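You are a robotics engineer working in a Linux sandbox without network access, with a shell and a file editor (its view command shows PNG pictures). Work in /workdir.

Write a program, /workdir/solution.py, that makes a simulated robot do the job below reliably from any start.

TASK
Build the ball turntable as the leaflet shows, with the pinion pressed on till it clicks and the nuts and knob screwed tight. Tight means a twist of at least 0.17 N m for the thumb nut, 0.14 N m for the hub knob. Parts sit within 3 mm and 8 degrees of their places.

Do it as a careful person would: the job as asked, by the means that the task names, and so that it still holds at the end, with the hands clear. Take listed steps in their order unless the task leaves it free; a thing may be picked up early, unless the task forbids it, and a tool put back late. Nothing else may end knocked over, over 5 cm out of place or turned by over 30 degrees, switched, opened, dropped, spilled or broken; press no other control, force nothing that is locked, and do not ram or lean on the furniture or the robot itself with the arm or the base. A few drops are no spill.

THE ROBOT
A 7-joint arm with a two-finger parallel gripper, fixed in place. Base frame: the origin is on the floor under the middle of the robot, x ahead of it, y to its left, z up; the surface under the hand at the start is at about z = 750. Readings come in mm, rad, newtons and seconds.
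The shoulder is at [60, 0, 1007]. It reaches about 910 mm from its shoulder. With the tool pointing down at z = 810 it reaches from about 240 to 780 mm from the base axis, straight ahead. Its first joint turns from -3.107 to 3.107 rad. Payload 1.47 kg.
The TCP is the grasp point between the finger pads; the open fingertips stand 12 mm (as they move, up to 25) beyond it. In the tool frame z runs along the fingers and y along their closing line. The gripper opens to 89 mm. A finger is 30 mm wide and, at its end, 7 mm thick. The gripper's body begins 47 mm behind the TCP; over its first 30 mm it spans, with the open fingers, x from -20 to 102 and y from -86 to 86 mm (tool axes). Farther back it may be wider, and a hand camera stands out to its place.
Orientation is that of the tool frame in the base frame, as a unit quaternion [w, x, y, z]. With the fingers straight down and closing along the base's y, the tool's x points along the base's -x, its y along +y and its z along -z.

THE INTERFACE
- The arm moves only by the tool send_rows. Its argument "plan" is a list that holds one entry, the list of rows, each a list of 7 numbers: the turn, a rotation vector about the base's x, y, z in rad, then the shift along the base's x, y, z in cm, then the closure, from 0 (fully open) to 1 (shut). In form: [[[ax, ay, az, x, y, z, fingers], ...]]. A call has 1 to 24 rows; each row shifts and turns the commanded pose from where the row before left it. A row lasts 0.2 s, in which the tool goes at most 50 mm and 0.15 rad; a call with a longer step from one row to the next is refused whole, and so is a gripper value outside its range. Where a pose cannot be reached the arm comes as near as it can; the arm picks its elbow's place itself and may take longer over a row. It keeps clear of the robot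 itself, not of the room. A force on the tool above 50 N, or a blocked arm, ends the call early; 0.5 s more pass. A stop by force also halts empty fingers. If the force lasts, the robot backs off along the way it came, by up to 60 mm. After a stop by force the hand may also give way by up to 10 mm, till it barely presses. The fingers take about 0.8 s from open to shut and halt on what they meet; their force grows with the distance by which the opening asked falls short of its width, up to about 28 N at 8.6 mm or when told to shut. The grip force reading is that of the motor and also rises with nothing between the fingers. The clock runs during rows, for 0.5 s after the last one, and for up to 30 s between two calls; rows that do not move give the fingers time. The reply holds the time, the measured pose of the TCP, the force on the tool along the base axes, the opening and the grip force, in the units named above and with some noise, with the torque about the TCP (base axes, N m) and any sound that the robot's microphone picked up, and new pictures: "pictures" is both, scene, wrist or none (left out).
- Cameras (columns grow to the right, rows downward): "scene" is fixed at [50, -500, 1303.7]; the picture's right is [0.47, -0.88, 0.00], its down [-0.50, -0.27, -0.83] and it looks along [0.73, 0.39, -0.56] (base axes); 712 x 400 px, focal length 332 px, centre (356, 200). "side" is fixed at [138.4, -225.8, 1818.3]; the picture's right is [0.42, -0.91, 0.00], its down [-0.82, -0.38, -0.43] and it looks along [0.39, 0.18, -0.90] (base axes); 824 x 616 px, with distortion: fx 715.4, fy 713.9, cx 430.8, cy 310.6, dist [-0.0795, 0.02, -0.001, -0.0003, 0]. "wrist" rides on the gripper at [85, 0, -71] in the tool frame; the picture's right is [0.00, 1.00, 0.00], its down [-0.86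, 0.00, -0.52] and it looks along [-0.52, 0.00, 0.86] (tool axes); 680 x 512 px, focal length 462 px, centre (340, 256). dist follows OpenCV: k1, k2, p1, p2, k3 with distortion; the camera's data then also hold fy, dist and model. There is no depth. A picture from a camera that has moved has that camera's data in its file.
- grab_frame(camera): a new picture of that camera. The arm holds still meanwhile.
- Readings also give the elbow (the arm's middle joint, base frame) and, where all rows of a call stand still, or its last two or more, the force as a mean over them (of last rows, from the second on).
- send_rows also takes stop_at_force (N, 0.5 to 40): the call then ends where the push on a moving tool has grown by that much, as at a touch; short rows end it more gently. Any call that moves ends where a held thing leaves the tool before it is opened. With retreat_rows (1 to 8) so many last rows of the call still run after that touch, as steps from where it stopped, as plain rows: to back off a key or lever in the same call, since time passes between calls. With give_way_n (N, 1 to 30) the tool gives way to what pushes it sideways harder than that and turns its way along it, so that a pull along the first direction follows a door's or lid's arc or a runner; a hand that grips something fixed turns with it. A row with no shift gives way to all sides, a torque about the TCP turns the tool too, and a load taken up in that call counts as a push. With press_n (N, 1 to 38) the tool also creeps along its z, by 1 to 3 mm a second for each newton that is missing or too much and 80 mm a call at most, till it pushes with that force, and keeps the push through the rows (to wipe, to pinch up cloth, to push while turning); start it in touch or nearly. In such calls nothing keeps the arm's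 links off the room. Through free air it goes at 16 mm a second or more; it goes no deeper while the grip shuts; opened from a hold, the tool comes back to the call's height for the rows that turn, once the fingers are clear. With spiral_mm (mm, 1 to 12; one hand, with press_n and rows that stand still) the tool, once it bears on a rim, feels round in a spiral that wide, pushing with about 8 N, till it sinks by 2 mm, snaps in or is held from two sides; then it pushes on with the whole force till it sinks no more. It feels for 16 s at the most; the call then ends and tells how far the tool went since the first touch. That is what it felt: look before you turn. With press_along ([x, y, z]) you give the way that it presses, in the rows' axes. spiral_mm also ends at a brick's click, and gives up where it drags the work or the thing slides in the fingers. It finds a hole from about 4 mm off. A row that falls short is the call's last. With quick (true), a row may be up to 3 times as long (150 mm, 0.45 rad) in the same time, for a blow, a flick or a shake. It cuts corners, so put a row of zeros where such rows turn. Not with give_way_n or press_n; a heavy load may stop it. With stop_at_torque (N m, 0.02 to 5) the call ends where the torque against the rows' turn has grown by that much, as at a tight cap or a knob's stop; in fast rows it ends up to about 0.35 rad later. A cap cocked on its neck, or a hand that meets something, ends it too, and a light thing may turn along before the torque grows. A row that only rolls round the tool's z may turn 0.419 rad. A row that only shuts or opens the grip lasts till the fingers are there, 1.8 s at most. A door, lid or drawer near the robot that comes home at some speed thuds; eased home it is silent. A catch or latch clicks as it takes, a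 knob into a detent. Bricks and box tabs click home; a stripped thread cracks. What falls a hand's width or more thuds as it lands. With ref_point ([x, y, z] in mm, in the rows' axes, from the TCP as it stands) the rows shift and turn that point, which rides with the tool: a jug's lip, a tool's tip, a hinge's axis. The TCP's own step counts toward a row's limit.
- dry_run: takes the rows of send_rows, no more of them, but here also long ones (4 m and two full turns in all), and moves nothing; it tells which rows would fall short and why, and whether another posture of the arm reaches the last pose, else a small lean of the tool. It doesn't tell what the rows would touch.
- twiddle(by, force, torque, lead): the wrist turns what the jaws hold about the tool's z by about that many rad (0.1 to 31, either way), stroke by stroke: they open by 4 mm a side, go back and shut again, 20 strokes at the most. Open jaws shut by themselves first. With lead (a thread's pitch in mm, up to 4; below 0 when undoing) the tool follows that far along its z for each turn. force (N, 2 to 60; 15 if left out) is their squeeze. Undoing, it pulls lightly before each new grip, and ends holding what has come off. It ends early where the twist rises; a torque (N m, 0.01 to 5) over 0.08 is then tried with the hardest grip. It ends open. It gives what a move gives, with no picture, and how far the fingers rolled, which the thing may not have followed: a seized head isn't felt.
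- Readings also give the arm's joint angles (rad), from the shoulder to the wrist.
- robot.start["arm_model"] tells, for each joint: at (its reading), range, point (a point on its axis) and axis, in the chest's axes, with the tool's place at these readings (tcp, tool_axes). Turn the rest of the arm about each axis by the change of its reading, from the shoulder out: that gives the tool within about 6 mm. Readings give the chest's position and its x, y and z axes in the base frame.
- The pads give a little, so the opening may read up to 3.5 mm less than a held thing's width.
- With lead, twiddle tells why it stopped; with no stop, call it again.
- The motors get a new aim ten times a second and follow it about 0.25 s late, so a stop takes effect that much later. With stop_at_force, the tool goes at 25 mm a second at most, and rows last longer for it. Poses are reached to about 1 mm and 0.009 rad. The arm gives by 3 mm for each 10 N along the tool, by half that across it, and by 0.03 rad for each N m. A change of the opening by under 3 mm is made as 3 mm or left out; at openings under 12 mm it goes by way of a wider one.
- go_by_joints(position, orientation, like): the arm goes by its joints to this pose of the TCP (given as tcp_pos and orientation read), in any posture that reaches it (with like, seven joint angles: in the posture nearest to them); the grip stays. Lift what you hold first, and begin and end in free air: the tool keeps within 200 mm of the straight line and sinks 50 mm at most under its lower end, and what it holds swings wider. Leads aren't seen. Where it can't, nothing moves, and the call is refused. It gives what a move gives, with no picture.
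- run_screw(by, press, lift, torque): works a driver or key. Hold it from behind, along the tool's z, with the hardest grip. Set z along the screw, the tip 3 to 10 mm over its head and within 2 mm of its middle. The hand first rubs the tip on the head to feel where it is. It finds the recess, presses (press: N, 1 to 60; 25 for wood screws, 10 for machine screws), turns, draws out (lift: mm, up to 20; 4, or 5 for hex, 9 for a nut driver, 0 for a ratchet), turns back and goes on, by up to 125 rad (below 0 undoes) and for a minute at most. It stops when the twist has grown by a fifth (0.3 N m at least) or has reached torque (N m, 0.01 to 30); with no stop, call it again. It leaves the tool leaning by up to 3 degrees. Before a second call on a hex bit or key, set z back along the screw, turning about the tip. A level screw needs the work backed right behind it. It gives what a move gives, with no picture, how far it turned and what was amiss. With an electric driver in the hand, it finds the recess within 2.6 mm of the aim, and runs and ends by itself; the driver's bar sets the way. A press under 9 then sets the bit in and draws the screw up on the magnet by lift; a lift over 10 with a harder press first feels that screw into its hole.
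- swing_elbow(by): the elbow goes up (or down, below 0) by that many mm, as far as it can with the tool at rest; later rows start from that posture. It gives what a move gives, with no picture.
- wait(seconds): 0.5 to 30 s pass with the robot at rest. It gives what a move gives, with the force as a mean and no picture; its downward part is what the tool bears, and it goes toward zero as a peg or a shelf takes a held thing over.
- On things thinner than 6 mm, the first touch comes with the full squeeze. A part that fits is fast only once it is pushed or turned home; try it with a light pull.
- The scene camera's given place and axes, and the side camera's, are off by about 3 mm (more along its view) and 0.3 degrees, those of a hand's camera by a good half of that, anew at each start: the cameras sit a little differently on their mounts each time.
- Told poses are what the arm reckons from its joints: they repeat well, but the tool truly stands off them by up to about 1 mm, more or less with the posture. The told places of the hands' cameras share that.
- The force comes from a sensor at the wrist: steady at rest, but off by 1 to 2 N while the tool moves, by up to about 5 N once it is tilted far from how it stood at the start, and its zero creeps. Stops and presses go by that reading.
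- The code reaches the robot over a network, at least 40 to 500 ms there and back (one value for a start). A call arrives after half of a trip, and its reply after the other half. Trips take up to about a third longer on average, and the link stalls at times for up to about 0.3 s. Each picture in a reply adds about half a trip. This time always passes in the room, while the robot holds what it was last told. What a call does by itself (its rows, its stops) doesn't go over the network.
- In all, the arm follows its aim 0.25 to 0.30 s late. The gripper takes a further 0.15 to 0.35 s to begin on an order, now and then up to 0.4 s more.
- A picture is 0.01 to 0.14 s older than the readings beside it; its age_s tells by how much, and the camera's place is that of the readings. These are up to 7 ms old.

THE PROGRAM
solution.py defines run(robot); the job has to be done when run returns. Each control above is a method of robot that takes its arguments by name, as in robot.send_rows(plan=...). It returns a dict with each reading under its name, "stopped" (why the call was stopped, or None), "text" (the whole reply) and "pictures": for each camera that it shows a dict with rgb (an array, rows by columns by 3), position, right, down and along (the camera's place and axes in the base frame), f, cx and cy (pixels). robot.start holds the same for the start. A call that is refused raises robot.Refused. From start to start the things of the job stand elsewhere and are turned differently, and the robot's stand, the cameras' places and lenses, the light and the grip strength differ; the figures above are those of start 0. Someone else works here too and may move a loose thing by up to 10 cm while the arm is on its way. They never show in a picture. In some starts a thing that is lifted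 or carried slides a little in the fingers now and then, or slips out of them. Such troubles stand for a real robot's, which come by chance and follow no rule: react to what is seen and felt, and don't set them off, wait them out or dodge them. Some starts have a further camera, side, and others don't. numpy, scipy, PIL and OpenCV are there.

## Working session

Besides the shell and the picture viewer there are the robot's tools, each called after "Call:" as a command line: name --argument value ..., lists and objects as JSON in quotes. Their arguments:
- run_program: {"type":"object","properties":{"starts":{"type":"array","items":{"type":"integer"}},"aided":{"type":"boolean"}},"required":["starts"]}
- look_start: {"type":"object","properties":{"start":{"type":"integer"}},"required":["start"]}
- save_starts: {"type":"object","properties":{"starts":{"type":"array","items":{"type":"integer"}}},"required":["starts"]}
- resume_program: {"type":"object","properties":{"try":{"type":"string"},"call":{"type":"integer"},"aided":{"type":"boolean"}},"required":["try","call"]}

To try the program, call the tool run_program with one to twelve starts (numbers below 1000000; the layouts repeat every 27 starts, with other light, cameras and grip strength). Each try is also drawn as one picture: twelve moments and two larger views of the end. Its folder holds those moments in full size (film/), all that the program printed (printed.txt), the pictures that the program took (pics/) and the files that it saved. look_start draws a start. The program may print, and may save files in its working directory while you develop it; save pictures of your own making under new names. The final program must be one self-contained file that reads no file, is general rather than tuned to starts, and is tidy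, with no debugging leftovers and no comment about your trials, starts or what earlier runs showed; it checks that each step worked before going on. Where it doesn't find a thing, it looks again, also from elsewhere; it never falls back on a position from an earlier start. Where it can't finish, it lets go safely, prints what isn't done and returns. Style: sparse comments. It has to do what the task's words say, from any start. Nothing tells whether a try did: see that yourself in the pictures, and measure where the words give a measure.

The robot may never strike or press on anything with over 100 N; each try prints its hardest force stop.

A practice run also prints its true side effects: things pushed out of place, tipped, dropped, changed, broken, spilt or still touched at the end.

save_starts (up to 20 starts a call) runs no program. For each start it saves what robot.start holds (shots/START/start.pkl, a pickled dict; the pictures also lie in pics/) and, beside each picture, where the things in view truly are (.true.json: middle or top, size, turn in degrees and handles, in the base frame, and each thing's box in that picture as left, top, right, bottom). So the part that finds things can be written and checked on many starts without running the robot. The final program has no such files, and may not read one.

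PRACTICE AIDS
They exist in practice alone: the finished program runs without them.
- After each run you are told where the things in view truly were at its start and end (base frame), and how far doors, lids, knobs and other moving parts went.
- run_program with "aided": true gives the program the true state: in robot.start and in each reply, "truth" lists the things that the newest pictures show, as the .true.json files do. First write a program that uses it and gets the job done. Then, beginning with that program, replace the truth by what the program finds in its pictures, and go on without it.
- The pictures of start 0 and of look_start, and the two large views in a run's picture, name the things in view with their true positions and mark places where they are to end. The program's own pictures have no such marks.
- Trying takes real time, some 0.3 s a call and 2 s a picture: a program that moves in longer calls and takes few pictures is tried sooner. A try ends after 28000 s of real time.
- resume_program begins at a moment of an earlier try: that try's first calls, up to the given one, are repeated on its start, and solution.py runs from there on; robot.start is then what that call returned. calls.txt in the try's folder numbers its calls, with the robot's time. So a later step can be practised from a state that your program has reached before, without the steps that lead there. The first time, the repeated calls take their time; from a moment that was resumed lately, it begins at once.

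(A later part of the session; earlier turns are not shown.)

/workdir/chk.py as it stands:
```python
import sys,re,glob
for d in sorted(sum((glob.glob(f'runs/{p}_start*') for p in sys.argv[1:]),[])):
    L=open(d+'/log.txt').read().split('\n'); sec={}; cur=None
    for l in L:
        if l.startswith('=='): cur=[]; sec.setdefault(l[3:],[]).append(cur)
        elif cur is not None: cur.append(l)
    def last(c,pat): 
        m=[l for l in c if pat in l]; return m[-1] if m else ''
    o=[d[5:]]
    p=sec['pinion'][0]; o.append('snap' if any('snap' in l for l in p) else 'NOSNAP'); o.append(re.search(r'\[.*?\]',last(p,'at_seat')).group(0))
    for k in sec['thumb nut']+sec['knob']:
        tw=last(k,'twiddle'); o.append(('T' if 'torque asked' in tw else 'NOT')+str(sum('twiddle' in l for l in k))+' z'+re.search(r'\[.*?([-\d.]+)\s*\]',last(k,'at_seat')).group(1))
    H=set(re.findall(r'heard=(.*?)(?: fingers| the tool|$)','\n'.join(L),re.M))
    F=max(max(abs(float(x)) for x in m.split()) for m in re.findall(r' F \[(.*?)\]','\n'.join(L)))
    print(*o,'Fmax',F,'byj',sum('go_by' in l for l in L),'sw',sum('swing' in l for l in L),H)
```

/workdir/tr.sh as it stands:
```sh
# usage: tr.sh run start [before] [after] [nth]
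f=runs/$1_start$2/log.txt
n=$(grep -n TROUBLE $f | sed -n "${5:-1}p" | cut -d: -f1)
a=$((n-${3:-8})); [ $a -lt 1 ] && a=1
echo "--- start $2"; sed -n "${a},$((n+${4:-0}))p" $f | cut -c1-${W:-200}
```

View /workdir/pics/x.png

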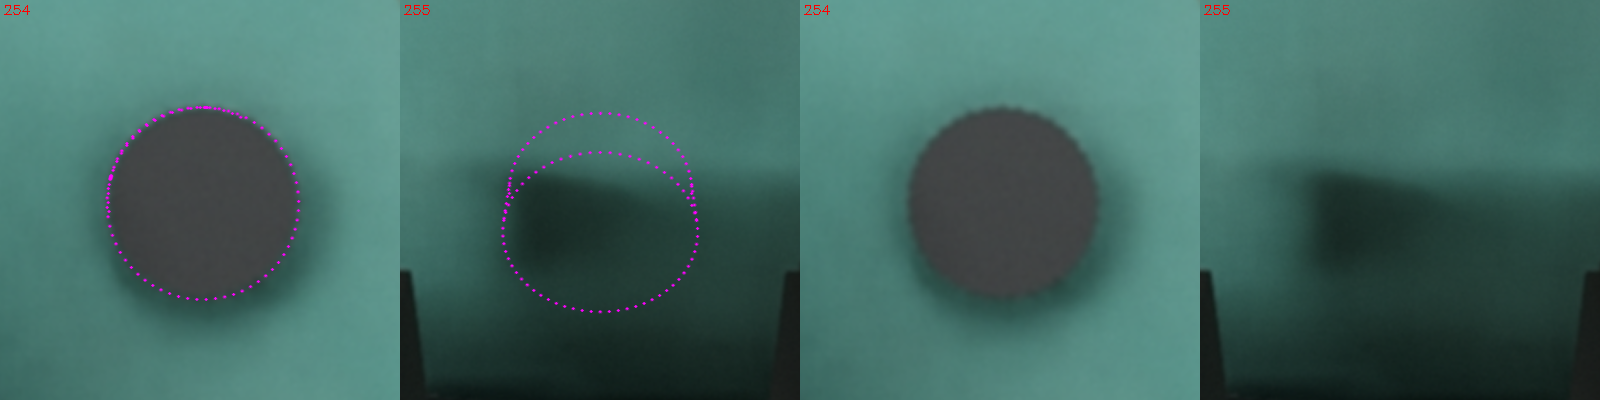

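Call:
run_program --starts '[206,162,147,159,144,145,146,148,149,150,151,153]'

```text
start 206: the program ran to its end; ended at 1239 s after 385 calls; force stops 0; side effects: none; picture: runs/031_start206/film.png
truly, at the start (base frame, mm): pancake stepper middle [414.0, 244.0, 768.0], turned 17.0 degrees; double gear middle [652.0, 375.0, 765.0], turned -90.0 degrees; ball bearing middle [618.0, 315.0, 767.0], turned -90.0 degrees; big gear middle [708.0, 258.0, 774.0], turned -90.0 degrees; spacer tube middle [743.0, 370.0, 779.0], turned 28.0 degrees; spacer tube middle [553.0, 113.0, 779.0], turned 0.0 degrees; bridge plate middle [588.0, 255.0, 767.0], turned 0.0 degrees; round platter middle [709.0, -111.0, 766.0], turned -163.0 degrees; ball stand middle [755.0, -247.0, 771.0], turned 176.0 degrees; practice ball middle [508.0, -81.0, 776.0], turned -65.0 degrees; ball stand middle [670.0, -254.0, 771.0], turned -94.0 degrees; practice ball middle [467.0, -223.0, 770.0], turned 178.0 degrees; ball stand middle [577.0, -91.0, 771.0], turned 146.0 degrees; practice ball middle [598.0, -141.0, 776.0], turned 122.0 degrees; thumb nut middle [732.0, 130.0, 762.0], turned -90.0 degrees; thumb nut middle [732.0, 75.0, 762.0], turned -90.0 degrees
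truly, at the end (base frame, mm): pancake stepper middle [630.0, 125.0, 786.0], turned -90.0 degrees; double gear middle [630.0, 87.0, 804.0], turned -120.0 degrees; ball bearing middle [630.0, 40.0, 799.0], turned -106.0 degrees; big gear middle [630.0, 40.0, 821.0], turned -121.0 degrees; spacer tube middle [673.0, 86.0, 791.0], turned 157.0 degrees; spacer tube middle [589.0, 87.0, 791.0], turned 0.0 degrees; bridge plate middle [630.0, 87.0, 816.0], turned 0.0 degrees; round platter middle [630.0, 40.0, 850.0], turned -89.0 degrees; ball stand middle [606.0, 80.0, 861.0], turned -62.0 degrees; practice ball middle [606.0, 80.0, 894.0], turned 11.0 degrees; ball stand middle [609.0, 0.0, 861.0], turned -93.0 degrees; practice ball middle [609.0, 0.0, 894.0], turned 179.0 degrees; ball stand middle [676.0, 41.0, 861.0], turned -111.0 degrees; practice ball middle [676.0, 41.0, 894.0], turned 119.0 degrees; thumb nut middle [672.0, 86.0, 825.0], turned -37.0 degrees; thumb nut middle [588.0, 87.0, 825.0], turned -66.0 degrees
The turntable is built.

start 162: the program ran to its end; ended at 1327 s after 388 calls; force stops 0; side effects: none; picture: runs/031_start162/film.png
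truly, at the start (base frame, mm): pancake stepper middle [395.0, 332.0, 768.0], turned 64.0 degrees; double gear middle [556.0, 279.0, 765.0], turned -17.0 degrees; ball bearing middle [568.0, 215.0, 767.0], turned -90.0 degrees; big gear middle [658.0, 158.0, 774.0], turned -90.0 degrees; spacer tube middle [685.0, 280.0, 779.0], turned -90.0 degrees; spacer tube middle [501.0, 77.0, 779.0], turned 43.0 degrees; bridge plate middle [538.0, 155.0, 767.0], turned 0.0 degrees; round platter middle [640.0, -212.0, 766.0], turned -90.0 degrees; ball stand middle [695.0, -332.0, 771.0], turned -90.0 degrees; practice ball middle [459.0, -102.0, 776.0], turned -44.0 degrees; ball stand middle [611.0, -339.0, 771.0], turned 176.0 degrees; practice ball middle [409.0, -408.0, 770.0], turned 13.0 degrees; ball stand middle [550.0, -346.0, 771.0], turned -36.0 degrees; practice ball middle [502.0, -275.0, 776.0], turned -154.0 degrees; thumb nut middle [682.0, 30.0, 762.0], turned -90.0 degrees; thumb nut middle [682.0, -25.0, 762.0], turned -90.0 degrees
truly, at the end (base frame, mm): pancake stepper middle [581.0, 25.0, 786.0], turned -90.0 degrees; double gear middle [580.0, -13.0, 804.0], turned -52.0 degrees; ball bearing middle [580.0, -60.0, 799.0], turned -120.0 degrees; big gear middle [580.0, -60.0, 821.0], turned -113.0 degrees; spacer tube middle [622.0, -13.0, 791.0], turned -20.0 degrees; spacer tube middle [538.0, -13.0, 791.0], turned -21.0 degrees; bridge plate middle [581.0, -13.0, 816.0], turned 0.0 degrees; round platter middle [580.0, -59.0, 850.0], turned -89.0 degrees; ball stand middle [626.0, -59.0, 861.0], turned 0.0 degrees; practice ball middle [626.0, -59.0, 894.0], turned 91.0 degrees; ball stand middle [557.0, -19.0, 861.0], turned -109.0 degrees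; practice ball middle [558.0, -99.0, 894.0], turned -32.0 degrees; ball stand middle [558.0, -99.0, 861.0], turned 9.0 degrees; practice ball middle [557.0, -19.0, 894.0], turned -93.0 degrees; thumb nut middle [538.0, -13.0, 825.0], turned -16.0 degrees; thumb nut middle [622.0, -13.0, 825.0], turned 85.0 degrees
platter: it isn't where it was seen
The turntable is built.

start 147: the program ran to its end; ended at 1230 s after 389 calls; force stops 0; side effects: none; picture: runs/031_start147/film.png
truly, at the start (base frame, mm): pancake stepper middle [511.0, 363.0, 774.0], turned -87.0 degrees; double gear middle [593.0, 413.0, 765.0], turned -113.0 degrees; ball bearing middle [568.0, 315.0, 767.0], turned -90.0 degrees; big gear middle [658.0, 258.0, 774.0], turned -90.0 degrees; spacer tube middle [685.0, 380.0, 779.0], turned -90.0 degrees; spacer tube middle [685.0, 334.0, 779.0], turned -90.0 degrees; bridge plate middle [538.0, 255.0, 767.0], turned 0.0 degrees; round platter middle [618.0, -106.0, 766.0], turned 86.0 degrees; ball stand middle [722.0, -257.0, 770.0], turned 99.0 degrees; practice ball middle [459.0, 42.0, 776.0], turned -76.0 degrees; ball stand middle [627.0, -232.0, 771.0], turned -90.0 degrees; practice ball middle [353.0, -144.0, 770.0], turned -81.0 degrees; ball stand middle [555.0, -211.0, 771.0], turned -77.0 degrees; practice ball middle [482.0, -178.0, 776.0], turned 52.0 degrees; thumb nut middle [681.0, 184.0, 762.0], turned 163.0 degrees; thumb nut middle [684.0, 134.0, 762.0], turned 49.0 degrees
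truly, at the end (base frame, mm): pancake stepper middle [581.0, 125.0, 786.0], turned -90.0 degrees; double gear middle [581.0, 87.0, 804.0], turned -142.0 degrees; ball bearing middle [580.0, 40.0, 799.0], turned -120.0 degrees; big gear middle [580.0, 40.0, 821.0], turned -120.0 degrees; spacer tube middle [623.0, 87.0, 791.0], turned -112.0 degrees; spacer tube middle [538.0, 87.0, 791.0], turned -135.0 degrees; bridge plate middle [580.0, 86.0, 816.0], turned 0.0 degrees; round platter middle [580.0, 40.0, 850.0], turned -89.0 degrees; ball stand middle [626.0, 41.0, 861.0], turned 117.0 degrees; practice ball middle [557.0, -1.0, 894.0], turned 119.0 degrees; ball stand middle [556.0, 81.0, 861.0], turned 91.0 degrees; practice ball middle [626.0, 41.0, 894.0], turned -113.0 degrees; ball stand middle [557.0, -1.0, 861.0], turned -77.0 degrees; practice ball middle [556.0, 81.0, 894.0], turned 114.0 degrees; thumb nut middle [622.0, 87.0, 825.0], turned -158.0 degrees; thumb nut middle [538.0, 87.0, 825.0], turned 117.0 degrees
The turntable is built.

start 159: the program ran to its end; ended at 1331 s after 382 calls; force stops 0; side effects: none; picture: runs/031_start159/film.png
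truly, at the start (base frame, mm): pancake stepper middle [473.0, 253.0, 772.0], turned 34.0 degrees; double gear middle [602.0, 175.0, 765.0], turned -90.0 degrees; ball bearing middle [568.0, 115.0, 767.0], turned -90.0 degrees; big gear middle [658.0, 58.0, 774.0], turned -90.0 degrees; spacer tube middle [685.0, 180.0, 779.0], turned -90.0 degrees; spacer tube middle [685.0, 134.0, 779.0], turned -90.0 degrees; bridge plate middle [538.0, 55.0, 767.0], turned 0.0 degrees; round platter middle [640.0, -312.0, 766.0], turned -90.0 degrees; ball stand middle [705.0, -450.0, 771.0], turned 90.0 degrees; practice ball middle [459.0, -63.0, 776.0], turned -165.0 degrees; ball stand middle [526.0, -365.0, 771.0], turned -174.0 degrees; practice ball middle [411.0, -436.0, 770.0], turned -148.0 degrees; ball stand middle [568.0, -431.0, 771.0], turned 57.0 degrees; practice ball middle [567.0, -510.0, 770.0], turned 83.0 degrees; thumb nut middle [682.0, -70.0, 762.0], turned -90.0 degrees; thumb nut middle [682.0, -125.0, 762.0], turned -90.0 degrees
truly, at the end (base frame, mm): pancake stepper middle [580.0, -75.0, 786.0], turned -90.0 degrees; double gear middle [580.0, -113.0, 804.0], turned 30.0 degrees; ball bearing middle [580.0, -160.0, 799.0], turned -104.0 degrees; big gear middle [580.0, -159.0, 821.0], turned -112.0 degrees; spacer tube middle [622.0, -113.0, 791.0], turned -25.0 degrees; spacer tube middle [538.0, -113.0, 791.0], turned -161.0 degrees; bridge plate middle [580.0, -113.0, 816.0], turned 0.0 degrees; round platter middle [580.0, -159.0, 850.0], turned -89.0 degrees; ball stand middle [557.0, -120.0, 861.0], turned 76.0 degrees; practice ball middle [627.0, -160.0, 894.0], turned -29.0 degrees; ball stand middle [627.0, -160.0, 861.0], turned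 -54.0 degrees; practice ball middle [557.0, -120.0, 894.0], turned -102.0 degrees; ball stand middle [558.0, -199.0, 861.0], turned -152.0 degrees; practice ball middle [558.0, -199.0, 894.0], turned 72.0 degrees; thumb nut middle [538.0, -113.0, 825.0], turned 161.0 degrees; thumb nut middle [622.0, -113.0, 825.0], turned 98.0 degrees
The turntable is built.

start 144: the program ran to its end; ended at 1322 s after 380 calls; force stops 0; side effects: none; picture: runs/031_start144/film.png
truly, at the start (base frame, mm): pancake stepper middle [511.0, 241.0, 773.0], turned 108.0 degrees; double gear middle [602.0, 175.0, 765.0], turned -90.0 degrees; ball bearing middle [568.0, 115.0, 767.0], turned -90.0 degrees; big gear middle [658.0, 58.0, 774.0], turned -90.0 degrees; spacer tube middle [496.0, 20.0, 779.0], turned 170.0 degrees; spacer tube middle [460.0, 18.0, 779.0], turned -66.0 degrees; bridge plate middle [538.0, 55.0, 767.0], turned 0.0 degrees; round platter middle [640.0, -312.0, 766.0], turned -90.0 degrees; ball stand middle [690.0, -479.0, 769.0], turned -97.0 degrees; practice ball middle [492.0, -270.0, 777.0], turned -90.0 degrees; ball stand middle [627.0, -432.0, 771.0], turned -90.0 degrees; practice ball middle [333.0, -429.0, 770.0], turned 167.0 degrees; ball stand middle [540.0, -440.0, 771.0], turned -48.0 degrees; practice ball middle [410.0, -356.0, 770.0], turned 81.0 degrees; thumb nut middle [682.0, -70.0, 762.0], turned -90.0 degrees; thumb nut middle [682.0, -114.0, 762.0], turned 114.0 degrees
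truly, at the end (base frame, mm): pancake stepper middle [580.0, -75.0, 786.0], turned -90.0 degrees; double gear middle [580.0, -114.0, 804.0], turned -120.0 degrees; ball bearing middle [580.0, -160.0, 799.0], turned -106.0 degrees; big gear middle [581.0, -160.0, 821.0], turned -113.0 degrees; spacer tube middle [538.0, -114.0, 791.0], turned 159.0 degrees; spacer tube middle [623.0, -114.0, 791.0], turned -23.0 degrees; bridge plate middle [580.0, -114.0, 816.0], turned 0.0 degrees; round platter middle [581.0, -160.0, 850.0], turned 31.0 degrees; ball stand middle [559.0, -200.0, 861.0], turned 23.0 degrees; practice ball middle [627.0, -159.0, 894.0], turned 80.0 degrees; ball stand middle [627.0, -159.0, 861.0], turned -58.0 degrees; practice ball middle [559.0, -200.0, 894.0], turned -165.0 degrees; ball stand middle [557.0, -120.0, 861.0], turned 43.0 degrees; practice ball middle [557.0, -120.0, 894.0], turned 141.0 degrees; thumb nut middle [539.0, -114.0, 825.0], turned 176.0 degrees; thumb nut middle [623.0, -114.0, 825.0], turned -73.0 degrees
The turntable is built.

start 145: the program ran to its end; ended at 1364 s after 389 calls; force stops 0; side effects: none; picture: runs/031_start145/film.png
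truly, at the start (base frame, mm): pancake stepper middle [394.0, 191.0, 768.0], turned 13.0 degrees; double gear middle [579.0, 291.0, 765.0], turned -57.0 degrees; ball bearing middle [568.0, 215.0, 767.0], turned -90.0 degrees; big gear middle [658.0, 158.0, 774.0], turned -90.0 degrees; spacer tube middle [685.0, 280.0, 779.0], turned -90.0 degrees; spacer tube middle [685.0, 234.0, 779.0], turned -90.0 degrees; bridge plate middle [538.0, 155.0, 767.0], turned 0.0 degrees; round platter middle [640.0, -212.0, 766.0], turned -90.0 degrees; ball stand middle [694.0, -383.0, 769.0], turned 149.0 degrees; practice ball middle [461.0, -1.0, 776.0], turned -68.0 degrees; ball stand middle [637.0, -315.0, 771.0], turned -116.0 degrees; practice ball middle [394.0, -218.0, 770.0], turned -12.0 degrees; ball stand middle [573.0, -354.0, 771.0], turned -172.0 degrees; practice ball middle [444.0, -385.0, 770.0], turned -110.0 degrees; thumb nut middle [682.0, 30.0, 762.0], turned -90.0 degrees; thumb nut middle [682.0, -25.0, 762.0], turned -90.0 degrees
truly, at the end (base frame, mm): pancake stepper middle [581.0, 25.0, 786.0], turned -90.0 degrees; double gear middle [580.0, -13.0, 804.0], turned -82.0 degrees; ball bearing middle [580.0, -60.0, 799.0], turned -105.0 degrees; big gear middle [580.0, -60.0, 821.0], turned -113.0 degrees; spacer tube middle [622.0, -14.0, 791.0], turned -23.0 degrees; spacer tube middle [538.0, -14.0, 791.0], turned -155.0 degrees; bridge plate middle [580.0, -14.0, 816.0], turned 0.0 degrees; round platter middle [580.0, -60.0, 850.0], turned 30.0 degrees; ball stand middle [558.0, -99.0, 861.0], turned 121.0 degrees; practice ball middle [627.0, -59.0, 894.0], turned 171.0 degrees; ball stand middle [627.0, -59.0, 861.0], turned 4.0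 degrees; practice ball middle [556.0, -20.0, 894.0], turned 51.0 degrees; ball stand middle [556.0, -20.0, 861.0], turned -126.0 degrees; practice ball middle [558.0, -99.0, 894.0], turned -125.0 degrees; thumb nut middle [622.0, -13.0, 825.0], turned -32.0 degrees; thumb nut middle [538.0, -13.0, 825.0], turned -50.0 degrees
double gear: it isn't where it was seen
The turntable is built.

start 146: the program ran to its end; ended at 1350 s after 362 calls; force stops 0; side effects: none; picture: runs/031_start146/film.png
truly, at the start (base frame, mm): pancake stepper middle [510.0, 436.0, 774.0], turned 112.0 degrees; double gear middle [580.0, 392.0, 765.0], turned -83.0 degrees; ball bearing middle [568.0, 315.0, 767.0], turned -90.0 degrees; big gear middle [658.0, 258.0, 774.0], turned -90.0 degrees; spacer tube middle [685.0, 380.0, 779.0], turned -90.0 degrees; spacer tube middle [685.0, 334.0, 779.0], turned -90.0 degrees; bridge plate middle [538.0, 255.0, 767.0], turned 0.0 degrees; round platter middle [640.0, -112.0, 766.0], turned -90.0 degrees; ball stand middle [719.0, -211.0, 771.0], turned 178.0 degrees; practice ball middle [479.0, 61.0, 776.0], turned 26.0 degrees; ball stand middle [659.0, -255.0, 771.0], turned -62.0 degrees; practice ball middle [504.0, -178.0, 776.0], turned -24.0 degrees; ball stand middle [535.0, -125.0, 771.0], turned -75.0 degrees; practice ball middle [353.0, -256.0, 770.0], turned -80.0 degrees; thumb nut middle [678.0, 146.0, 762.0], turned -130.0 degrees; thumb nut middle [682.0, 75.0, 762.0], turned -90.0 degrees
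truly, at the end (base frame, mm): pancake stepper middle [580.0, 124.0, 786.0], turned -90.0 degrees; double gear middle [581.0, 86.0, 804.0], turned -120.0 degrees; ball bearing middle [580.0, 40.0, 799.0], turned -105.0 degrees; big gear middle [580.0, 40.0, 821.0], turned -120.0 degrees; spacer tube middle [622.0, 86.0, 791.0], turned -112.0 degrees; spacer tube middle [538.0, 86.0, 791.0], turned -134.0 degrees; bridge plate middle [581.0, 86.0, 816.0], turned 0.0 degrees; round platter middle [581.0, 40.0, 850.0], turned 31.0 degrees; ball stand middle [556.0, 80.0, 861.0], turned -180.0 degrees; practice ball middle [556.0, 80.0, 894.0], turned -62.0 degrees; ball stand middle [559.0, 0.0, 861.0], turned -62.0 degrees; practice ball middle [627.0, 41.0, 894.0], turned -53.0 degrees; ball stand middle [627.0, 41.0, 861.0], turned -59.0 degrees; practice ball middle [559.0, 0.0, 894.0], turned -50.0 degrees; thumb nut middle [538.0, 86.0, 825.0], turned -61.0 degrees; thumb nut middle [622.0, 86.0, 825.0], turned -65.0 degrees
The turntable is built.

start 148: the program ran to its end; ended at 1306 s after 365 calls; force stops 0; side effects: none; picture: runs/031_start148/film.png
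truly, at the start (base frame, mm): pancake stepper middle [389.0, 117.0, 768.0], turned -28.0 degrees; double gear middle [622.0, 231.0, 765.0], turned -86.0 degrees; ball bearing middle [568.0, 165.0, 767.0], turned -90.0 degrees; big gear middle [658.0, 108.0, 774.0], turned -90.0 degrees; spacer tube middle [685.0, 230.0, 779.0], turned -90.0 degrees; spacer tube middle [518.0, 213.0, 779.0], turned 74.0 degrees; bridge plate middle [538.0, 105.0, 767.0], turned 0.0 degrees; round platter middle [640.0, -262.0, 766.0], turned -90.0 degrees; ball stand middle [716.0, -399.0, 771.0], turned -158.0 degrees; practice ball middle [466.0, -199.0, 776.0], turned -138.0 degrees; ball stand middle [627.0, -382.0, 771.0], turned -90.0 degrees; practice ball middle [468.0, -439.0, 770.0], turned 128.0 degrees; ball stand middle [524.0, -294.0, 771.0], turned -70.0 degrees; practice ball middle [417.0, -294.0, 770.0], turned 140.0 degrees; thumb nut middle [682.0, -20.0, 762.0], turned -90.0 degrees; thumb nut middle [682.0, -75.0, 762.0], turned -90.0 degrees
truly, at the end (base frame, mm): pancake stepper middle [581.0, -25.0, 786.0], turned -90.0 degrees; double gear middle [580.0, -64.0, 804.0], turned -45.0 degrees; ball bearing middle [580.0, -110.0, 799.0], turned -135.0 degrees; big gear middle [580.0, -110.0, 821.0], turned -120.0 degrees; spacer tube middle [622.0, -64.0, 791.0], turned -22.0 degrees; spacer tube middle [538.0, -64.0, 791.0], turned -26.0 degrees; bridge plate middle [580.0, -63.0, 816.0], turned 0.0 degrees; round platter middle [580.0, -110.0, 850.0], turned 30.0 degrees; ball stand middle [626.0, -110.0, 861.0], turned -158.0 degrees; practice ball middle [557.0, -70.0, 894.0], turned 42.0 degrees; ball stand middle [556.0, -149.0, 861.0], turned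 -46.0 degrees; practice ball middle [626.0, -110.0, 894.0], turned 68.0 degrees; ball stand middle [557.0, -70.0, 861.0], turned 110.0 degrees; practice ball middle [556.0, -149.0, 894.0], turned 170.0 degrees; thumb nut middle [538.0, -64.0, 825.0], turned -17.0 degrees; thumb nut middle [622.0, -64.0, 825.0], turned -67.0 degrees
The turntable is built.

start 149: the program ran to its end; ended at 1210 s after 353 calls; force stops 0; side effects: none; picture: runs/031_start149/film.png
truly, at the start (base frame, mm): pancake stepper middle [375.0, 289.0, 768.0], turned -53.0 degrees; double gear middle [627.0, 371.0, 765.0], turned 179.0 degrees; ball bearing middle [568.0, 315.0, 767.0], turned -90.0 degrees; big gear middle [658.0, 258.0, 774.0], turned -90.0 degrees; spacer tube middle [685.0, 380.0, 779.0], turned -90.0 degrees; spacer tube middle [685.0, 334.0, 779.0], turned -90.0 degrees; bridge plate middle [538.0, 255.0, 767.0], turned 0.0 degrees; round platter middle [640.0, -112.0, 766.0], turned -90.0 degrees; ball stand middle [691.0, -283.0, 768.0], turned -43.0 degrees; practice ball middle [509.0, -110.0, 776.0], turned 83.0 degrees; ball stand middle [611.0, -228.0, 771.0], turned 178.0 degrees; practice ball middle [311.0, -165.0, 770.0], turned 101.0 degrees; ball stand middle [543.0, -215.0, 771.0], turned -89.0 degrees; practice ball middle [472.0, -185.0, 776.0], turned -155.0 degrees; thumb nut middle [682.0, 130.0, 762.0], turned -90.0 degrees; thumb nut middle [682.0, 75.0, 762.0], turned -90.0 degrees
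truly, at the end (base frame, mm): pancake stepper middle [581.0, 125.0, 786.0], turned -90.0 degrees; double gear middle [580.0, 86.0, 804.0], turned 90.0 degrees; ball bearing middle [580.0, 40.0, 799.0], turned -105.0 degrees; big gear middle [581.0, 40.0, 821.0], turned -120.0 degrees; spacer tube middle [622.0, 86.0, 791.0], turned -116.0 degrees; spacer tube middle [538.0, 86.0, 791.0], turned -135.0 degrees; bridge plate middle [580.0, 86.0, 816.0], turned 0.0 degrees; round platter middle [580.0, 40.0, 850.0], turned 31.0 degrees; ball stand middle [558.0, 0.0, 861.0], turned -60.0 degrees; practice ball middle [627.0, 41.0, 894.0], turned 111.0 degrees; ball stand middle [556.0, 80.0, 861.0], turned -123.0 degrees; practice ball middle [558.0, 0.0, 894.0], turned 131.0 degrees; ball stand middle [627.0, 41.0, 861.0], turned -75.0 degrees; practice ball middle [556.0, 80.0, 894.0], turned -94.0 degrees; thumb nut middle [622.0, 87.0, 825.0], turned 158.0 degrees; thumb nut middle [538.0, 86.0, 825.0], turned -52.0 degrees
The turntable is built.

start 150: the program ran to its end; ended at 1275 s after 365 calls; force stops 0; side effects: none; picture: runs/031_start150/film.png
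truly, at the start (base frame, mm): pancake stepper middle [325.0, 205.0, 768.0], turned -178.0 degrees; double gear middle [569.0, 313.0, 765.0], turned 37.0 degrees; ball bearing middle [568.0, 215.0, 767.0], turned -90.0 degrees; big gear middle [646.0, 164.0, 774.0], turned 170.0 degrees; spacer tube middle [685.0, 280.0, 779.0], turned -90.0 degrees; spacer tube middle [685.0, 234.0, 779.0], turned -90.0 degrees; bridge plate middle [538.0, 155.0, 767.0], turned 0.0 degrees; round platter middle [640.0, -212.0, 766.0], turned -90.0 degrees; ball stand middle [687.0, -366.0, 771.0], turned -38.0 degrees; practice ball middle [483.0, 76.0, 776.0], turned -25.0 degrees; ball stand middle [628.0, -348.0, 771.0], turned 92.0 degrees; practice ball middle [492.0, -359.0, 776.0], turned 113.0 degrees; ball stand middle [573.0, -332.0, 771.0], turned -89.0 degrees; practice ball middle [392.0, -270.0, 770.0], turned 81.0 degrees; thumb nut middle [681.0, 88.0, 762.0], turned 65.0 degrees; thumb nut middle [682.0, -25.0, 762.0], turned -90.0 degrees
truly, at the end (base frame, mm): pancake stepper middle [580.0, 24.0, 786.0], turned -90.0 degrees; double gear middle [580.0, -14.0, 804.0], turned 4.0 degrees; ball bearing middle [580.0, -60.0, 799.0], turned -113.0 degrees; big gear middle [580.0, -60.0, 821.0], turned 140.0 degrees; spacer tube middle [622.0, -14.0, 791.0], turned -18.0 degrees; spacer tube middle [538.0, -13.0, 791.0], turned -163.0 degrees; bridge plate middle [580.0, -13.0, 816.0], turned 0.0 degrees; round platter middle [581.0, -60.0, 850.0], turned 30.0 degrees; ball stand middle [627.0, -61.0, 861.0], turned 21.0 degrees; practice ball middle [627.0, -61.0, 894.0], turned 5.0 degrees; ball stand middle [557.0, -99.0, 861.0], turned 167.0 degrees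; practice ball middle [558.0, -20.0, 894.0], turned 142.0 degrees; ball stand middle [558.0, -20.0, 861.0], turned 0.0 degrees; practice ball middle [557.0, -99.0, 894.0], turned 109.0 degrees; thumb nut middle [538.0, -13.0, 825.0], turned -25.0 degrees; thumb nut middle [622.0, -13.0, 825.0], turned -66.0 degrees
The turntable is built.

start 151: the program ran to its end; ended at 1479 s after 379 calls; force stops 0; side effects: none; picture: runs/031_start151/film.png
truly, at the start (base frame, mm): pancake stepper middle [420.0, 299.0, 768.0], turned 18.0 degrees; double gear middle [628.0, 267.0, 765.0], turned 168.0 degrees; ball bearing middle [568.0, 215.0, 767.0], turned -90.0 degrees; big gear middle [658.0, 158.0, 774.0], turned -90.0 degrees; spacer tube middle [692.0, 270.0, 779.0], turned 44.0 degrees; spacer tube middle [685.0, 234.0, 779.0], turned -90.0 degrees; bridge plate middle [538.0, 155.0, 767.0], turned 0.0 degrees; round platter middle [640.0, -212.0, 766.0], turned -90.0 degrees; ball stand middle [695.0, -332.0, 771.0], turned -90.0 degrees; practice ball middle [499.0, -198.0, 776.0], turned -115.0 degrees; ball stand middle [627.0, -332.0, 771.0], turned -90.0 degrees; practice ball middle [381.0, -254.0, 770.0], turned -101.0 degrees; ball stand middle [564.0, -315.0, 771.0], turned -172.0 degrees; practice ball middle [443.0, -310.0, 770.0], turned -167.0 degrees; thumb nut middle [682.0, 30.0, 762.0], turned -90.0 degrees; thumb nut middle [682.0, -25.0, 762.0], turned -90.0 degrees
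truly, at the end (base frame, mm): pancake stepper middle [580.0, 24.0, 786.0], turned -90.0 degrees; double gear middle [580.0, -14.0, 804.0], turned 157.0 degrees; ball bearing middle [580.0, -60.0, 799.0], turned -105.0 degrees; big gear middle [580.0, -60.0, 821.0], turned -105.0 degrees; spacer tube middle [623.0, -14.0, 791.0], turned -160.0 degrees; spacer tube middle [538.0, -13.0, 791.0], turned -156.0 degrees; bridge plate middle [581.0, -14.0, 816.0], turned -1.0 degrees; round platter middle [580.0, -60.0, 850.0], turned 31.0 degrees; ball stand middle [626.0, -59.0, 861.0], turned -42.0 degrees; practice ball middle [626.0, -59.0, 894.0], turned -85.0 degrees; ball stand middle [558.0, -100.0, 861.0], turned -89.0 degrees; practice ball middle [558.0, -100.0, 894.0], turned -72.0 degrees; ball stand middle [556.0, -21.0, 861.0], turned -96.0 degrees; practice ball middle [556.0, -21.0, 894.0], turned -76.0 degrees; thumb nut middle [622.0, -14.0, 825.0], turned -33.0 degrees; thumb nut middle [538.0, -14.0, 825.0], turned 111.0 degrees
double gear: the fingers missed it
The turntable is built.

start 153: the program ran to its end; ended at 1343 s after 358 calls; force stops 0; side effects: none; picture: runs/031_start153/film.png
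truly, at the start (base frame, mm): pancake stepper middle [504.0, 349.0, 772.0], turned -103.0 degrees; double gear middle [582.0, 296.0, 765.0], turned 45.0 degrees; ball bearing middle [568.0, 215.0, 767.0], turned -90.0 degrees; big gear middle [658.0, 158.0, 774.0], turned -90.0 degrees; spacer tube middle [685.0, 280.0, 779.0], turned -90.0 degrees; spacer tube middle [685.0, 234.0, 779.0], turned -90.0 degrees; bridge plate middle [538.0, 155.0, 767.0], turned 0.0 degrees; round platter middle [640.0, -212.0, 766.0], turned -90.0 degrees; ball stand middle [709.0, -324.0, 771.0], turned 38.0 degrees; practice ball middle [462.0, -151.0, 776.0], turned -121.0 degrees; ball stand middle [627.0, -332.0, 771.0], turned -90.0 degrees; practice ball middle [402.0, -267.0, 770.0], turned -142.0 degrees; ball stand middle [532.0, -315.0, 771.0], turned -2.0 degrees; practice ball middle [484.0, -393.0, 770.0], turned -151.0 degrees; thumb nut middle [682.0, 30.0, 762.0], turned -90.0 degrees; thumb nut middle [679.0, 74.0, 762.0], turned 12.0 degrees
truly, at the end (base frame, mm): pancake stepper middle [580.0, 25.0, 786.0], turned -90.0 degrees; double gear middle [580.0, -13.0, 804.0], turned 15.0 degrees; ball bearing middle [580.0, -59.0, 799.0], turned -120.0 degrees; big gear middle [581.0, -60.0, 821.0], turned -120.0 degrees; spacer tube middle [622.0, -14.0, 791.0], turned -24.0 degrees; spacer tube middle [538.0, -13.0, 791.0], turned -159.0 degrees; bridge plate middle [580.0, -13.0, 816.0], turned 0.0 degrees; round platter middle [580.0, -60.0, 850.0], turned 30.0 degrees; ball stand middle [627.0, -60.0, 861.0], turned 80.0 degrees; practice ball middle [627.0, -60.0, 894.0], turned -180.0 degrees; ball stand middle [558.0, -20.0, 861.0], turned -30.0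 degrees; practice ball middle [558.0, -20.0, 894.0], turned -83.0 degrees; ball stand middle [558.0, -99.0, 861.0], turned -2.0 degrees; practice ball middle [558.0, -99.0, 894.0], turned 178.0 degrees; thumb nut middle [622.0, -13.0, 825.0], turned -34.0 degrees; thumb nut middle [538.0, -13.0, 825.0], turned -98.0 degrees
The turntable is built.
```

```bash
cd /workdir; python3 chk.py 031; W=170 sh tr.sh 031 151 12 14 1; grep -h "stop_at=3" runs/031_start*/log.txt | cut -c1-120 | head -50
```

```text
031_start144 snap [0.1 0.5 0.3] T3 z-0.2 T3 z-0.3 T3 z0.2 Fmax 21.5 byj 4 sw 0 {'snap'}
031_start145 snap [-0.5 -0.3 -0. ] T4 z-0.3 T3 z-0.5 T3 z1. Fmax 20.3 byj 2 sw 0 {'snap'}
031_start146 snap [-0.5  0.1 -0.1] T4 z0. T4 z-0.1 T3 z0.4 Fmax 22.6 byj 3 sw 0 {'snap'}
031_start147 snap [ 0.1 -0.1  0. ] T3 z-0.2 T3 z-0.8 T3 z0.5 Fmax 21.7 byj 3 sw 0 {'snap'}
031_start148 snap [ 0.1  0.5 -0.1] T3 z-0.6 T3 z-1.4 T3 z0.2 Fmax 22.9 byj 2 sw 0 {'snap'}
031_start149 snap [0.2 0.  0.1] T3 z-0.2 T3 z0. T3 z0.3 Fmax 21.3 byj 3 sw 0 {'snap'}
031_start150 snap [-0.8 -1.   0.5] T3 z-0.2 T3 z0.3 T3 z0.5 Fmax 20.4 byj 2 sw 0 {'snap'}
031_start151 snap [-0.8 -0.2 -0.5] T5 z-0. T3 z-0.8 T3 z0.3 Fmax 23.1 byj 1 sw 0 {'snap'}
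031_start153 snap [0.4 0.2 0.2] T4 z0.2 T3 z-0.8 T3 z0.6 Fmax 22.4 byj 2 sw 0 {'snap'}
031_start159 snap [ 0.3 -0.4 -0.6] T4 z-0.1 T4 z-0.6 T3 z0.3 Fmax 22.4 byj 2 sw 0 {'snap'}
031_start162 snap [0.3 0.5 0. ] T3 z-0.3 T4 z0.1 T3 z0.5 Fmax 22.4 byj 2 sw 0 {'snap'}
031_start206 snap [-0.2  0.4 -0.1] T3 z0.3 T3 z-0.1 T3 z0.8 Fmax 21.8 byj 3 sw 0 {'snap'}
--- start 151
== double gear
  #46  10  pic t=139 [627.4 216.5 832.8] F [ 0.6 -0.1  0.1] gap 88.3  
    meas double gear [628.2 266.1 756.2] t[-0. -0.] y-0.9 tilt 0.00 m 0.69
    plan [628.2 266.1 789.2] t[-0. -0.] y-30.9 INV 38 
  #47  15  pic t=144 [628.8 265.5 810.8] F [-0.2 -0.1  0.3] gap 38.1  
    meas double gear [628.5 266.4 756.6] t[-0. -0.] y-0.9 tilt 0.00 m 0.64
    plan [628.5 266.4 789.6] t[-0. -0.] y-30.9 INV 38 
  #48  1   t=146 [628.7 266.5 810.8] F [-0.1 -0.1  0.5] gap 38.1  
  #49  4 stop_at=6  t=148 [628.6 266.4 789.5] F [ 0.  -0.2  0.4] gap 38.1  
  #50  2   t=150 [628.6 266.4 789.7] F [-0.2 -0.2  0.4] gap 0.0  
  #51  2   t=152 [628.6 266.4 789.8] F [-0.1 -0.3  0.4] gap 38.1  
  #52  3   t=153 [628.8 266.2 811.5] F [ 0.1  0.  -0.5] gap 38.1  
TROUBLE in take the fingers missed it
  #53  20  pic t=158 [ 483.9  356.4 1074.9] F [ 0.9 -0.4  0.4] gap 88.8  
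  #54  8  pic t=161 [ 483.1  201.6 1081.6] F [ 0.8 -0.3  0.4] gap 88.8  
  #55  8  pic t=163 [ 481.2   50.1 1089.8] F [ 0.4 -0.4  0.6] gap 88.8  
  #56  8  pic t=166 [ 481.2 -100.2 1099.4] F [ 0.5 -0.2  0.5] gap 88.8  
  #57  7  pic t=169 [ 478.5 -233.4 1109.6] F [ 0.3 -0.2  0.7] gap 88.8  
LIST ball [ 499 -199  777] t0 m0.82; bridge [538 154 769] t0 m0.80; mb nut [682 -26 763] t0 m0.76; mb nut [681  29 763] t0 m0.76; ball [ 443 -312  769] t0 m0.74; ball [ 3
  #58  20  pic t=204 [572.1 240.4 830.4] F [ 0.8 -0.2  0.2] gap 88.8  
    meas double gear [571.9 290.7 755.8] t[-0.  0.] y9.7 tilt 0.00 m 0.69
    plan [571.9 290.7 788.8] t[-0.  0.] y-95.3 INV 38 
  #59  9  pic t=207 [571.7 291.  810.8] F [0.3 0.  0.5] gap 37.5  
    meas double gear [571.9 290.7 756.1] t[-0.1 -0. ] y9.6 tilt 0.00 m 0.69
    plan [571.9 290.8 789.1] t[-0.1 -0. ] y-95.4 INV 38 
  #60  1   t=209 [571.7 291.  810.9] F [0.1 0.  0.5] gap 37.5  
  #61  4 stop_at=6  t=211 [572.1 290.  788.9] F [ 0.  -0.2  0.6] gap 37.5  
  #333  17 stop_at=3  t=1211 [ 627.2 -158.4  904. ] F [-0.7 -0.5  0.2] gap 34.0 STOP row 12: force 
  #348  17 stop_at=3  t=1244 [ 557.4 -119.3  904. ] F [-0.6 -0.1  0.7] gap 34.0 STOP row 12: force 
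  #365  17 stop_at=3  t=1280 [ 559.  -200.5  904.4] F [-1.  -0.4  0.8] gap 34.0 STOP row 12: force 
  #344  17 stop_at=3  t=1255 [627.7 -59.9 903.2] F [0.3 0.  0.4] gap 34.4 STOP row 13: force 
  #359  17 stop_at=3  t=1287 [556.5 -19.5 903.4] F [ 0.  -0.3  0.6] gap 34.4 STOP row 12: force 
  #377  17 stop_at=3  t=1327 [ 557.9 -100.9  904.9] F [ 0.5 -0.6  0.7] gap 34.4 STOP row 11: force 
  #318  17 stop_at=3  t=1227 [628.  40. 901.] F [-0.3  0.  -0.6] gap 34.5 STOP row 14: force 
  #335  17 stop_at=3  t=1277 [558.   86.6 904.4] F [ 0.1  0.  -0.4] gap 34.5 STOP row 12: force 
  #350  17 stop_at=3  t=1312 [558.1   0.6 905. ] F [-0.4 -0.4 -0.1] gap 34.5 STOP row 11: force 
  #18  18 stop_at=3  t=60 [492.5 -70.2 789.1] F [-0.2 -0.4  0.5] gap 34.3 STOP row 11: force 
  #346  17 stop_at=3  t=1124 [557.8  80.1 903. ] F [ 0.4 -0.4  0.5] gap 34.3 STOP row 12: force 
  #362  17 stop_at=3  t=1162 [557.5  -1.1 904.2] F [ 0.4 -0.6  0.7] gap 34.3 STOP row 12: force 
  #377  17 stop_at=3  t=1195 [627.2  40.  903.5] F [ 0.9 -0.3  0.7] gap 34.3 STOP row 13: force 
  #318  17 stop_at=3  t=1186 [558.4 -70.4 904.3] F [ 0.6 -1.7 -1. ] gap 34.4 STOP row 11: force 
  #333  17 stop_at=3  t=1221 [ 555.7 -152.   903.7] F [ 0.5 -1.8 -0.6] gap 34.4 STOP row 12: force 
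  #353  17 stop_at=3  t=1267 [ 628.  -111.5  904.5] F [ 0.3 -1.7 -0.7] gap 34.4 STOP row 13: force 
  #309  17 stop_at=3  t=1103 [626.7  39.8 903.2] F [-0.1 -0.5  0.6] gap 34.4 STOP row 12: force 
  #327  17 stop_at=3  t=1142 [557.2  81.  904. ] F [-0.2 -0.2  0.6] gap 34.4 STOP row 13: force 
  #341  17 stop_at=3  t=1174 [557.8  -0.9 903.7] F [-0.1 -0.4  1. ] gap 34.4 STOP row 12: force 
  #318  17 stop_at=3  t=1154 [627.2 -60.3 903.8] F [-0.4 -0.3  0.4] gap 34.3 STOP row 13: force 
  #334  17 stop_at=3  t=1191 [557.2 -19.2 903.4] F [-0.3 -0.3  0.4] gap 34.3 STOP row 12: force 
  #350  17 stop_at=3  t=1226 [ 556.8 -100.1  904.3] F [-0.2 -0.6  0.5] gap 34.3 STOP row 12: force 
  #337  17 stop_at=3  t=1365 [626.  -60.9 903.7] F [ 1.1 -1.4  2. ] gap 34.8 STOP row 13: force 
  #351  17 stop_at=3  t=1402 [556.2 -20.4 904. ] F [ 0.8 -1.5  1.1] gap 34.8 STOP row 12: force 
  #367  17 stop_at=3  t=1439 [ 557.2 -100.7  904.3] F [ 0.6 -1.6  1.8] gap 34.8 STOP row 11: force 
  #316  17 stop_at=3  t=1223 [627.6 -60.5 902.6] F [ 0.4 -0.1  0.1] gap 34.7 STOP row 13: force 
  #332  17 stop_at=3  t=1265 [557.6 -19.2 904. ] F [0.2 0.3 0.7] gap 34.7 STOP row 11: force 
  #346  17 stop_at=3  t=1302 [557.8 -99.  904.7] F [0.5 0.4 0.5] gap 34.4 STOP row 11: force 
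  #18  18 stop_at=3  t=59 [ 491.5 -271.8  788.3] F [0.  0.1 0.4] gap 34.8 STOP row 11: force 
  #336  17 stop_at=3  t=1221 [ 627.  -160.6  904. ] F [0.6 0.7 0.9] gap 34.8 STOP row 13: force 
  #354  17 stop_at=3  t=1258 [ 557.  -119.9  903.6] F [0.4 0.8 0.7] gap 34.8 STOP row 12: force 
  #370  17 stop_at=3  t=1295 [ 558.2 -196.2  903.5] F [0.4 0.  0.7] gap 34.8 STOP row 11: force 
  #18  18 stop_at=3  t=59 [ 492.4 -168.9  788.3] F [ 0.  -0.1  0.7] gap 34.5 STOP row 12: force 
  #344  17 stop_at=3  t=1216 [627.6 -59.7 900.4] F [0.3 0.2 0.5] gap 34.5 STOP row 16: force 
  #358  17 stop_at=3  t=1247 [557.3 -18.7 904.3] F [0.  0.3 0.5] gap 34.7 STOP row 12: force 
  #376  17 stop_at=3  t=1290 [557.7 -99.6 903.7] F [0.2 0.3 0.4] gap 34.7 STOP row 12: force 
  #18  18 stop_at=3  t=56 [ 542.6 -211.8  788.8] F [-0.5  0.1  0.2] gap 34.4 STOP row 10: force 
  #337  17 stop_at=3  t=1128 [677.6  40.8 902.1] F [0.7 0.  1.3] gap 34.4 STOP row 14: force 
  #355  17 stop_at=3  t=1163 [606.3  79.1 902.5] F [0.2 0.1 1.3] gap 34.4 STOP row 13: force 
  #370  17 stop_at=3  t=1194 [608.1  -1.1 904.1] F [0.5 0.  1.4] gap 34.4 STOP row 11: force 
```

```bash
cd /workdir && awk '/== ball stand/{n++} n>=1' runs/031_start206/log.txt | awk '/== ball$/{exit} {print}' | grep -E "==|lined|height|press|at_seat|follow|TROUBLE|stop_at=5" | cut -c1-170; sed -n '12,40p' runs/031_start206/log.txt | cut -c1-140
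```

```text
== ball stand
    follow platter [630.1  39.5 839.2] t[-0.1 -0.1] y0.4 sup 0.48 n 196
    lined up, height 6.2 drop 0 tool [678.1  40.9 891.2] t[-0.8  1.6] y-149.8 INV
  #286  3 stop_at=5  t=1031 [678.2  40.9 883.8] F [ 0.1 -0.1  0.8] gap 32.9  
    height -1.5
    at_seat ball stand [0.1 0.3 0.9] [676.6  40.1 845.8] t[-0.1  0.2] y0.3 m 0.65
== ball stand
    follow platter [630.3  39.3 839.1] t[-0.1 -0.1] y0.9 sup 0.69 n 97
    lined up, height 6.8 drop 0 tool [608.1  74.5 890.6] t[10.4  2.9] y-74.1 INV
  #304  3 stop_at=5  t=1065 [608.1  74.9 882.8] F [ 0.2 -0.2  1.1] gap 32.5  
    height -0.9
    at_seat ball stand [0.2 0.3 1. ] [606.7  79.3 845.8] t[-0.2 -0. ] y0.8 m 0.64
== ball stand
    follow platter [630.1  39.7 839.3] t[-0.1 -0.1] y0.9 sup 0.88 n 77
    lined up, height 6.9 drop 0 tool [608.6   0.5 892.4] t[-0.7  0.5] y-119.7 INV
  #322  3 stop_at=5  t=1097 [608.8   0.7 884.9] F [0.6 0.  1.2] gap 32.9  
    height -0.7
    at_seat ball stand [0.8 0.9 0.5] [608.3   0.1 845.5] t[-0.2  0. ] y0.8 m 0.63
== bearing
  #9  13  pic t=37 [ 484.1 -124.2  841.6] F [-0.1  0.2  0.3] gap 88.7  
    meas ball [508.2 -81.  754.9] t[ 0. -0.] y0.1 tilt 0.00 m 0.67
    plan [508.2 -81.  789.3] t[ 0. -0.] y-149.9 INV 58 spare [ 542.8 -211.   756.6] 0.00
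  #10  12  pic t=41 [508.4 -80.9 828.9] F [-0.1  0.1  0. ] gap 58.0  
    meas ball [508.  -81.  755.5] t[ 0. -0.] y0.2 tilt 0.00 m 0.66
    plan [508.  -81.  789.9] t[ 0. -0.] y-149.8 INV 58 spare [ 542.8 -211.   756.6] 0.00
  #11  1   t=43 [508.4 -80.9 828.9] F [-0.4  0.   0. ] gap 58.0  
  #12  4 stop_at=6  t=45 [507.6 -80.9 789.9] F [0.  0.2 0.2] gap 58.0  
  #13  2   t=48 [507.7 -80.8 789.9] F [0.  0.  0.1] gap 34.4  
  #14  2 stop_at=15  t=48 [507.7 -80.9 799.8] F [-0.1  0.1 -0.1] gap 34.4  
  #15  3  pic t=50 [507.5 -80.8 815.2] F [-0.3 -0.2  0.1] gap 34.4  
  #16  11  pic t=52 [ 542.7 -210.8  809.6] F [-0.1 -0.1  0. ] gap 34.4  
  #17  1   t=53 [ 542.7 -210.8  801.1] F [-0.1 -0.1 -0.1] gap 34.4  
    lined up, height 10.1 drop 0 tool [ 542.7 -210.8  801.1] t[ 0.1 -0.1] y-135.1 INV
  #18  18 stop_at=3  t=56 [ 542.6 -211.8  788.8] F [-0.5  0.1  0.2] gap 34.4 STOP row 10: force 
  #19  2   t=57 [ 542.6 -211.8  788.8] F [-0.3  0.1 -0.1] gap 49.2  
  #20  3   t=59 [ 542.7 -211.1  800.8] F [-0.3  0.   0. ] gap 49.2  
  #21  3  pic t=60 [ 542.4 -211.6  828.7] F [ 0.1 -0.2  0. ] gap 49.2  
  #22  17  pic t=64 [618.6 265.6 834.6] F [-0.3 -0.2  0.1] gap 88.7  
    meas bearing [617.8 314.9 763.2] t[-0.  0.] y-0.0 tilt 0.00 m 0.79
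    plan [617.8 314.9 788. ] t[-0.  0.] y-105.0 INV 39.8 
  #23  10  pic t=71 [618.  314.8 806.3] F [0.1 0.  0.1] gap 39.1  
    meas bearing [617.9 314.8 763.1] t[ 0. -0.] y0.0 tilt 0.00 m 0.74
    plan [617.9 314.8 787.9] t[ 0. -0.] y-105.0 INV 39.8 
  #24  1   t=76 [618.1 314.8 806.5] F [-0.1 -0.2  0.2] gap 39.1  
  #25  2 stop_at=6  t=78 [618.1 314.8 788.4] F [-0.4 -0.2  0.3] gap 39.1  
  #26  2   t=79 [618.  314.9 788.4] F [0.  0.1 0.3] gap 21.3  
  #27  2 stop_at=15  t=80 [617.5 314.8 798. ] F [ 0.   0.  -0.2] gap 21.3  
```

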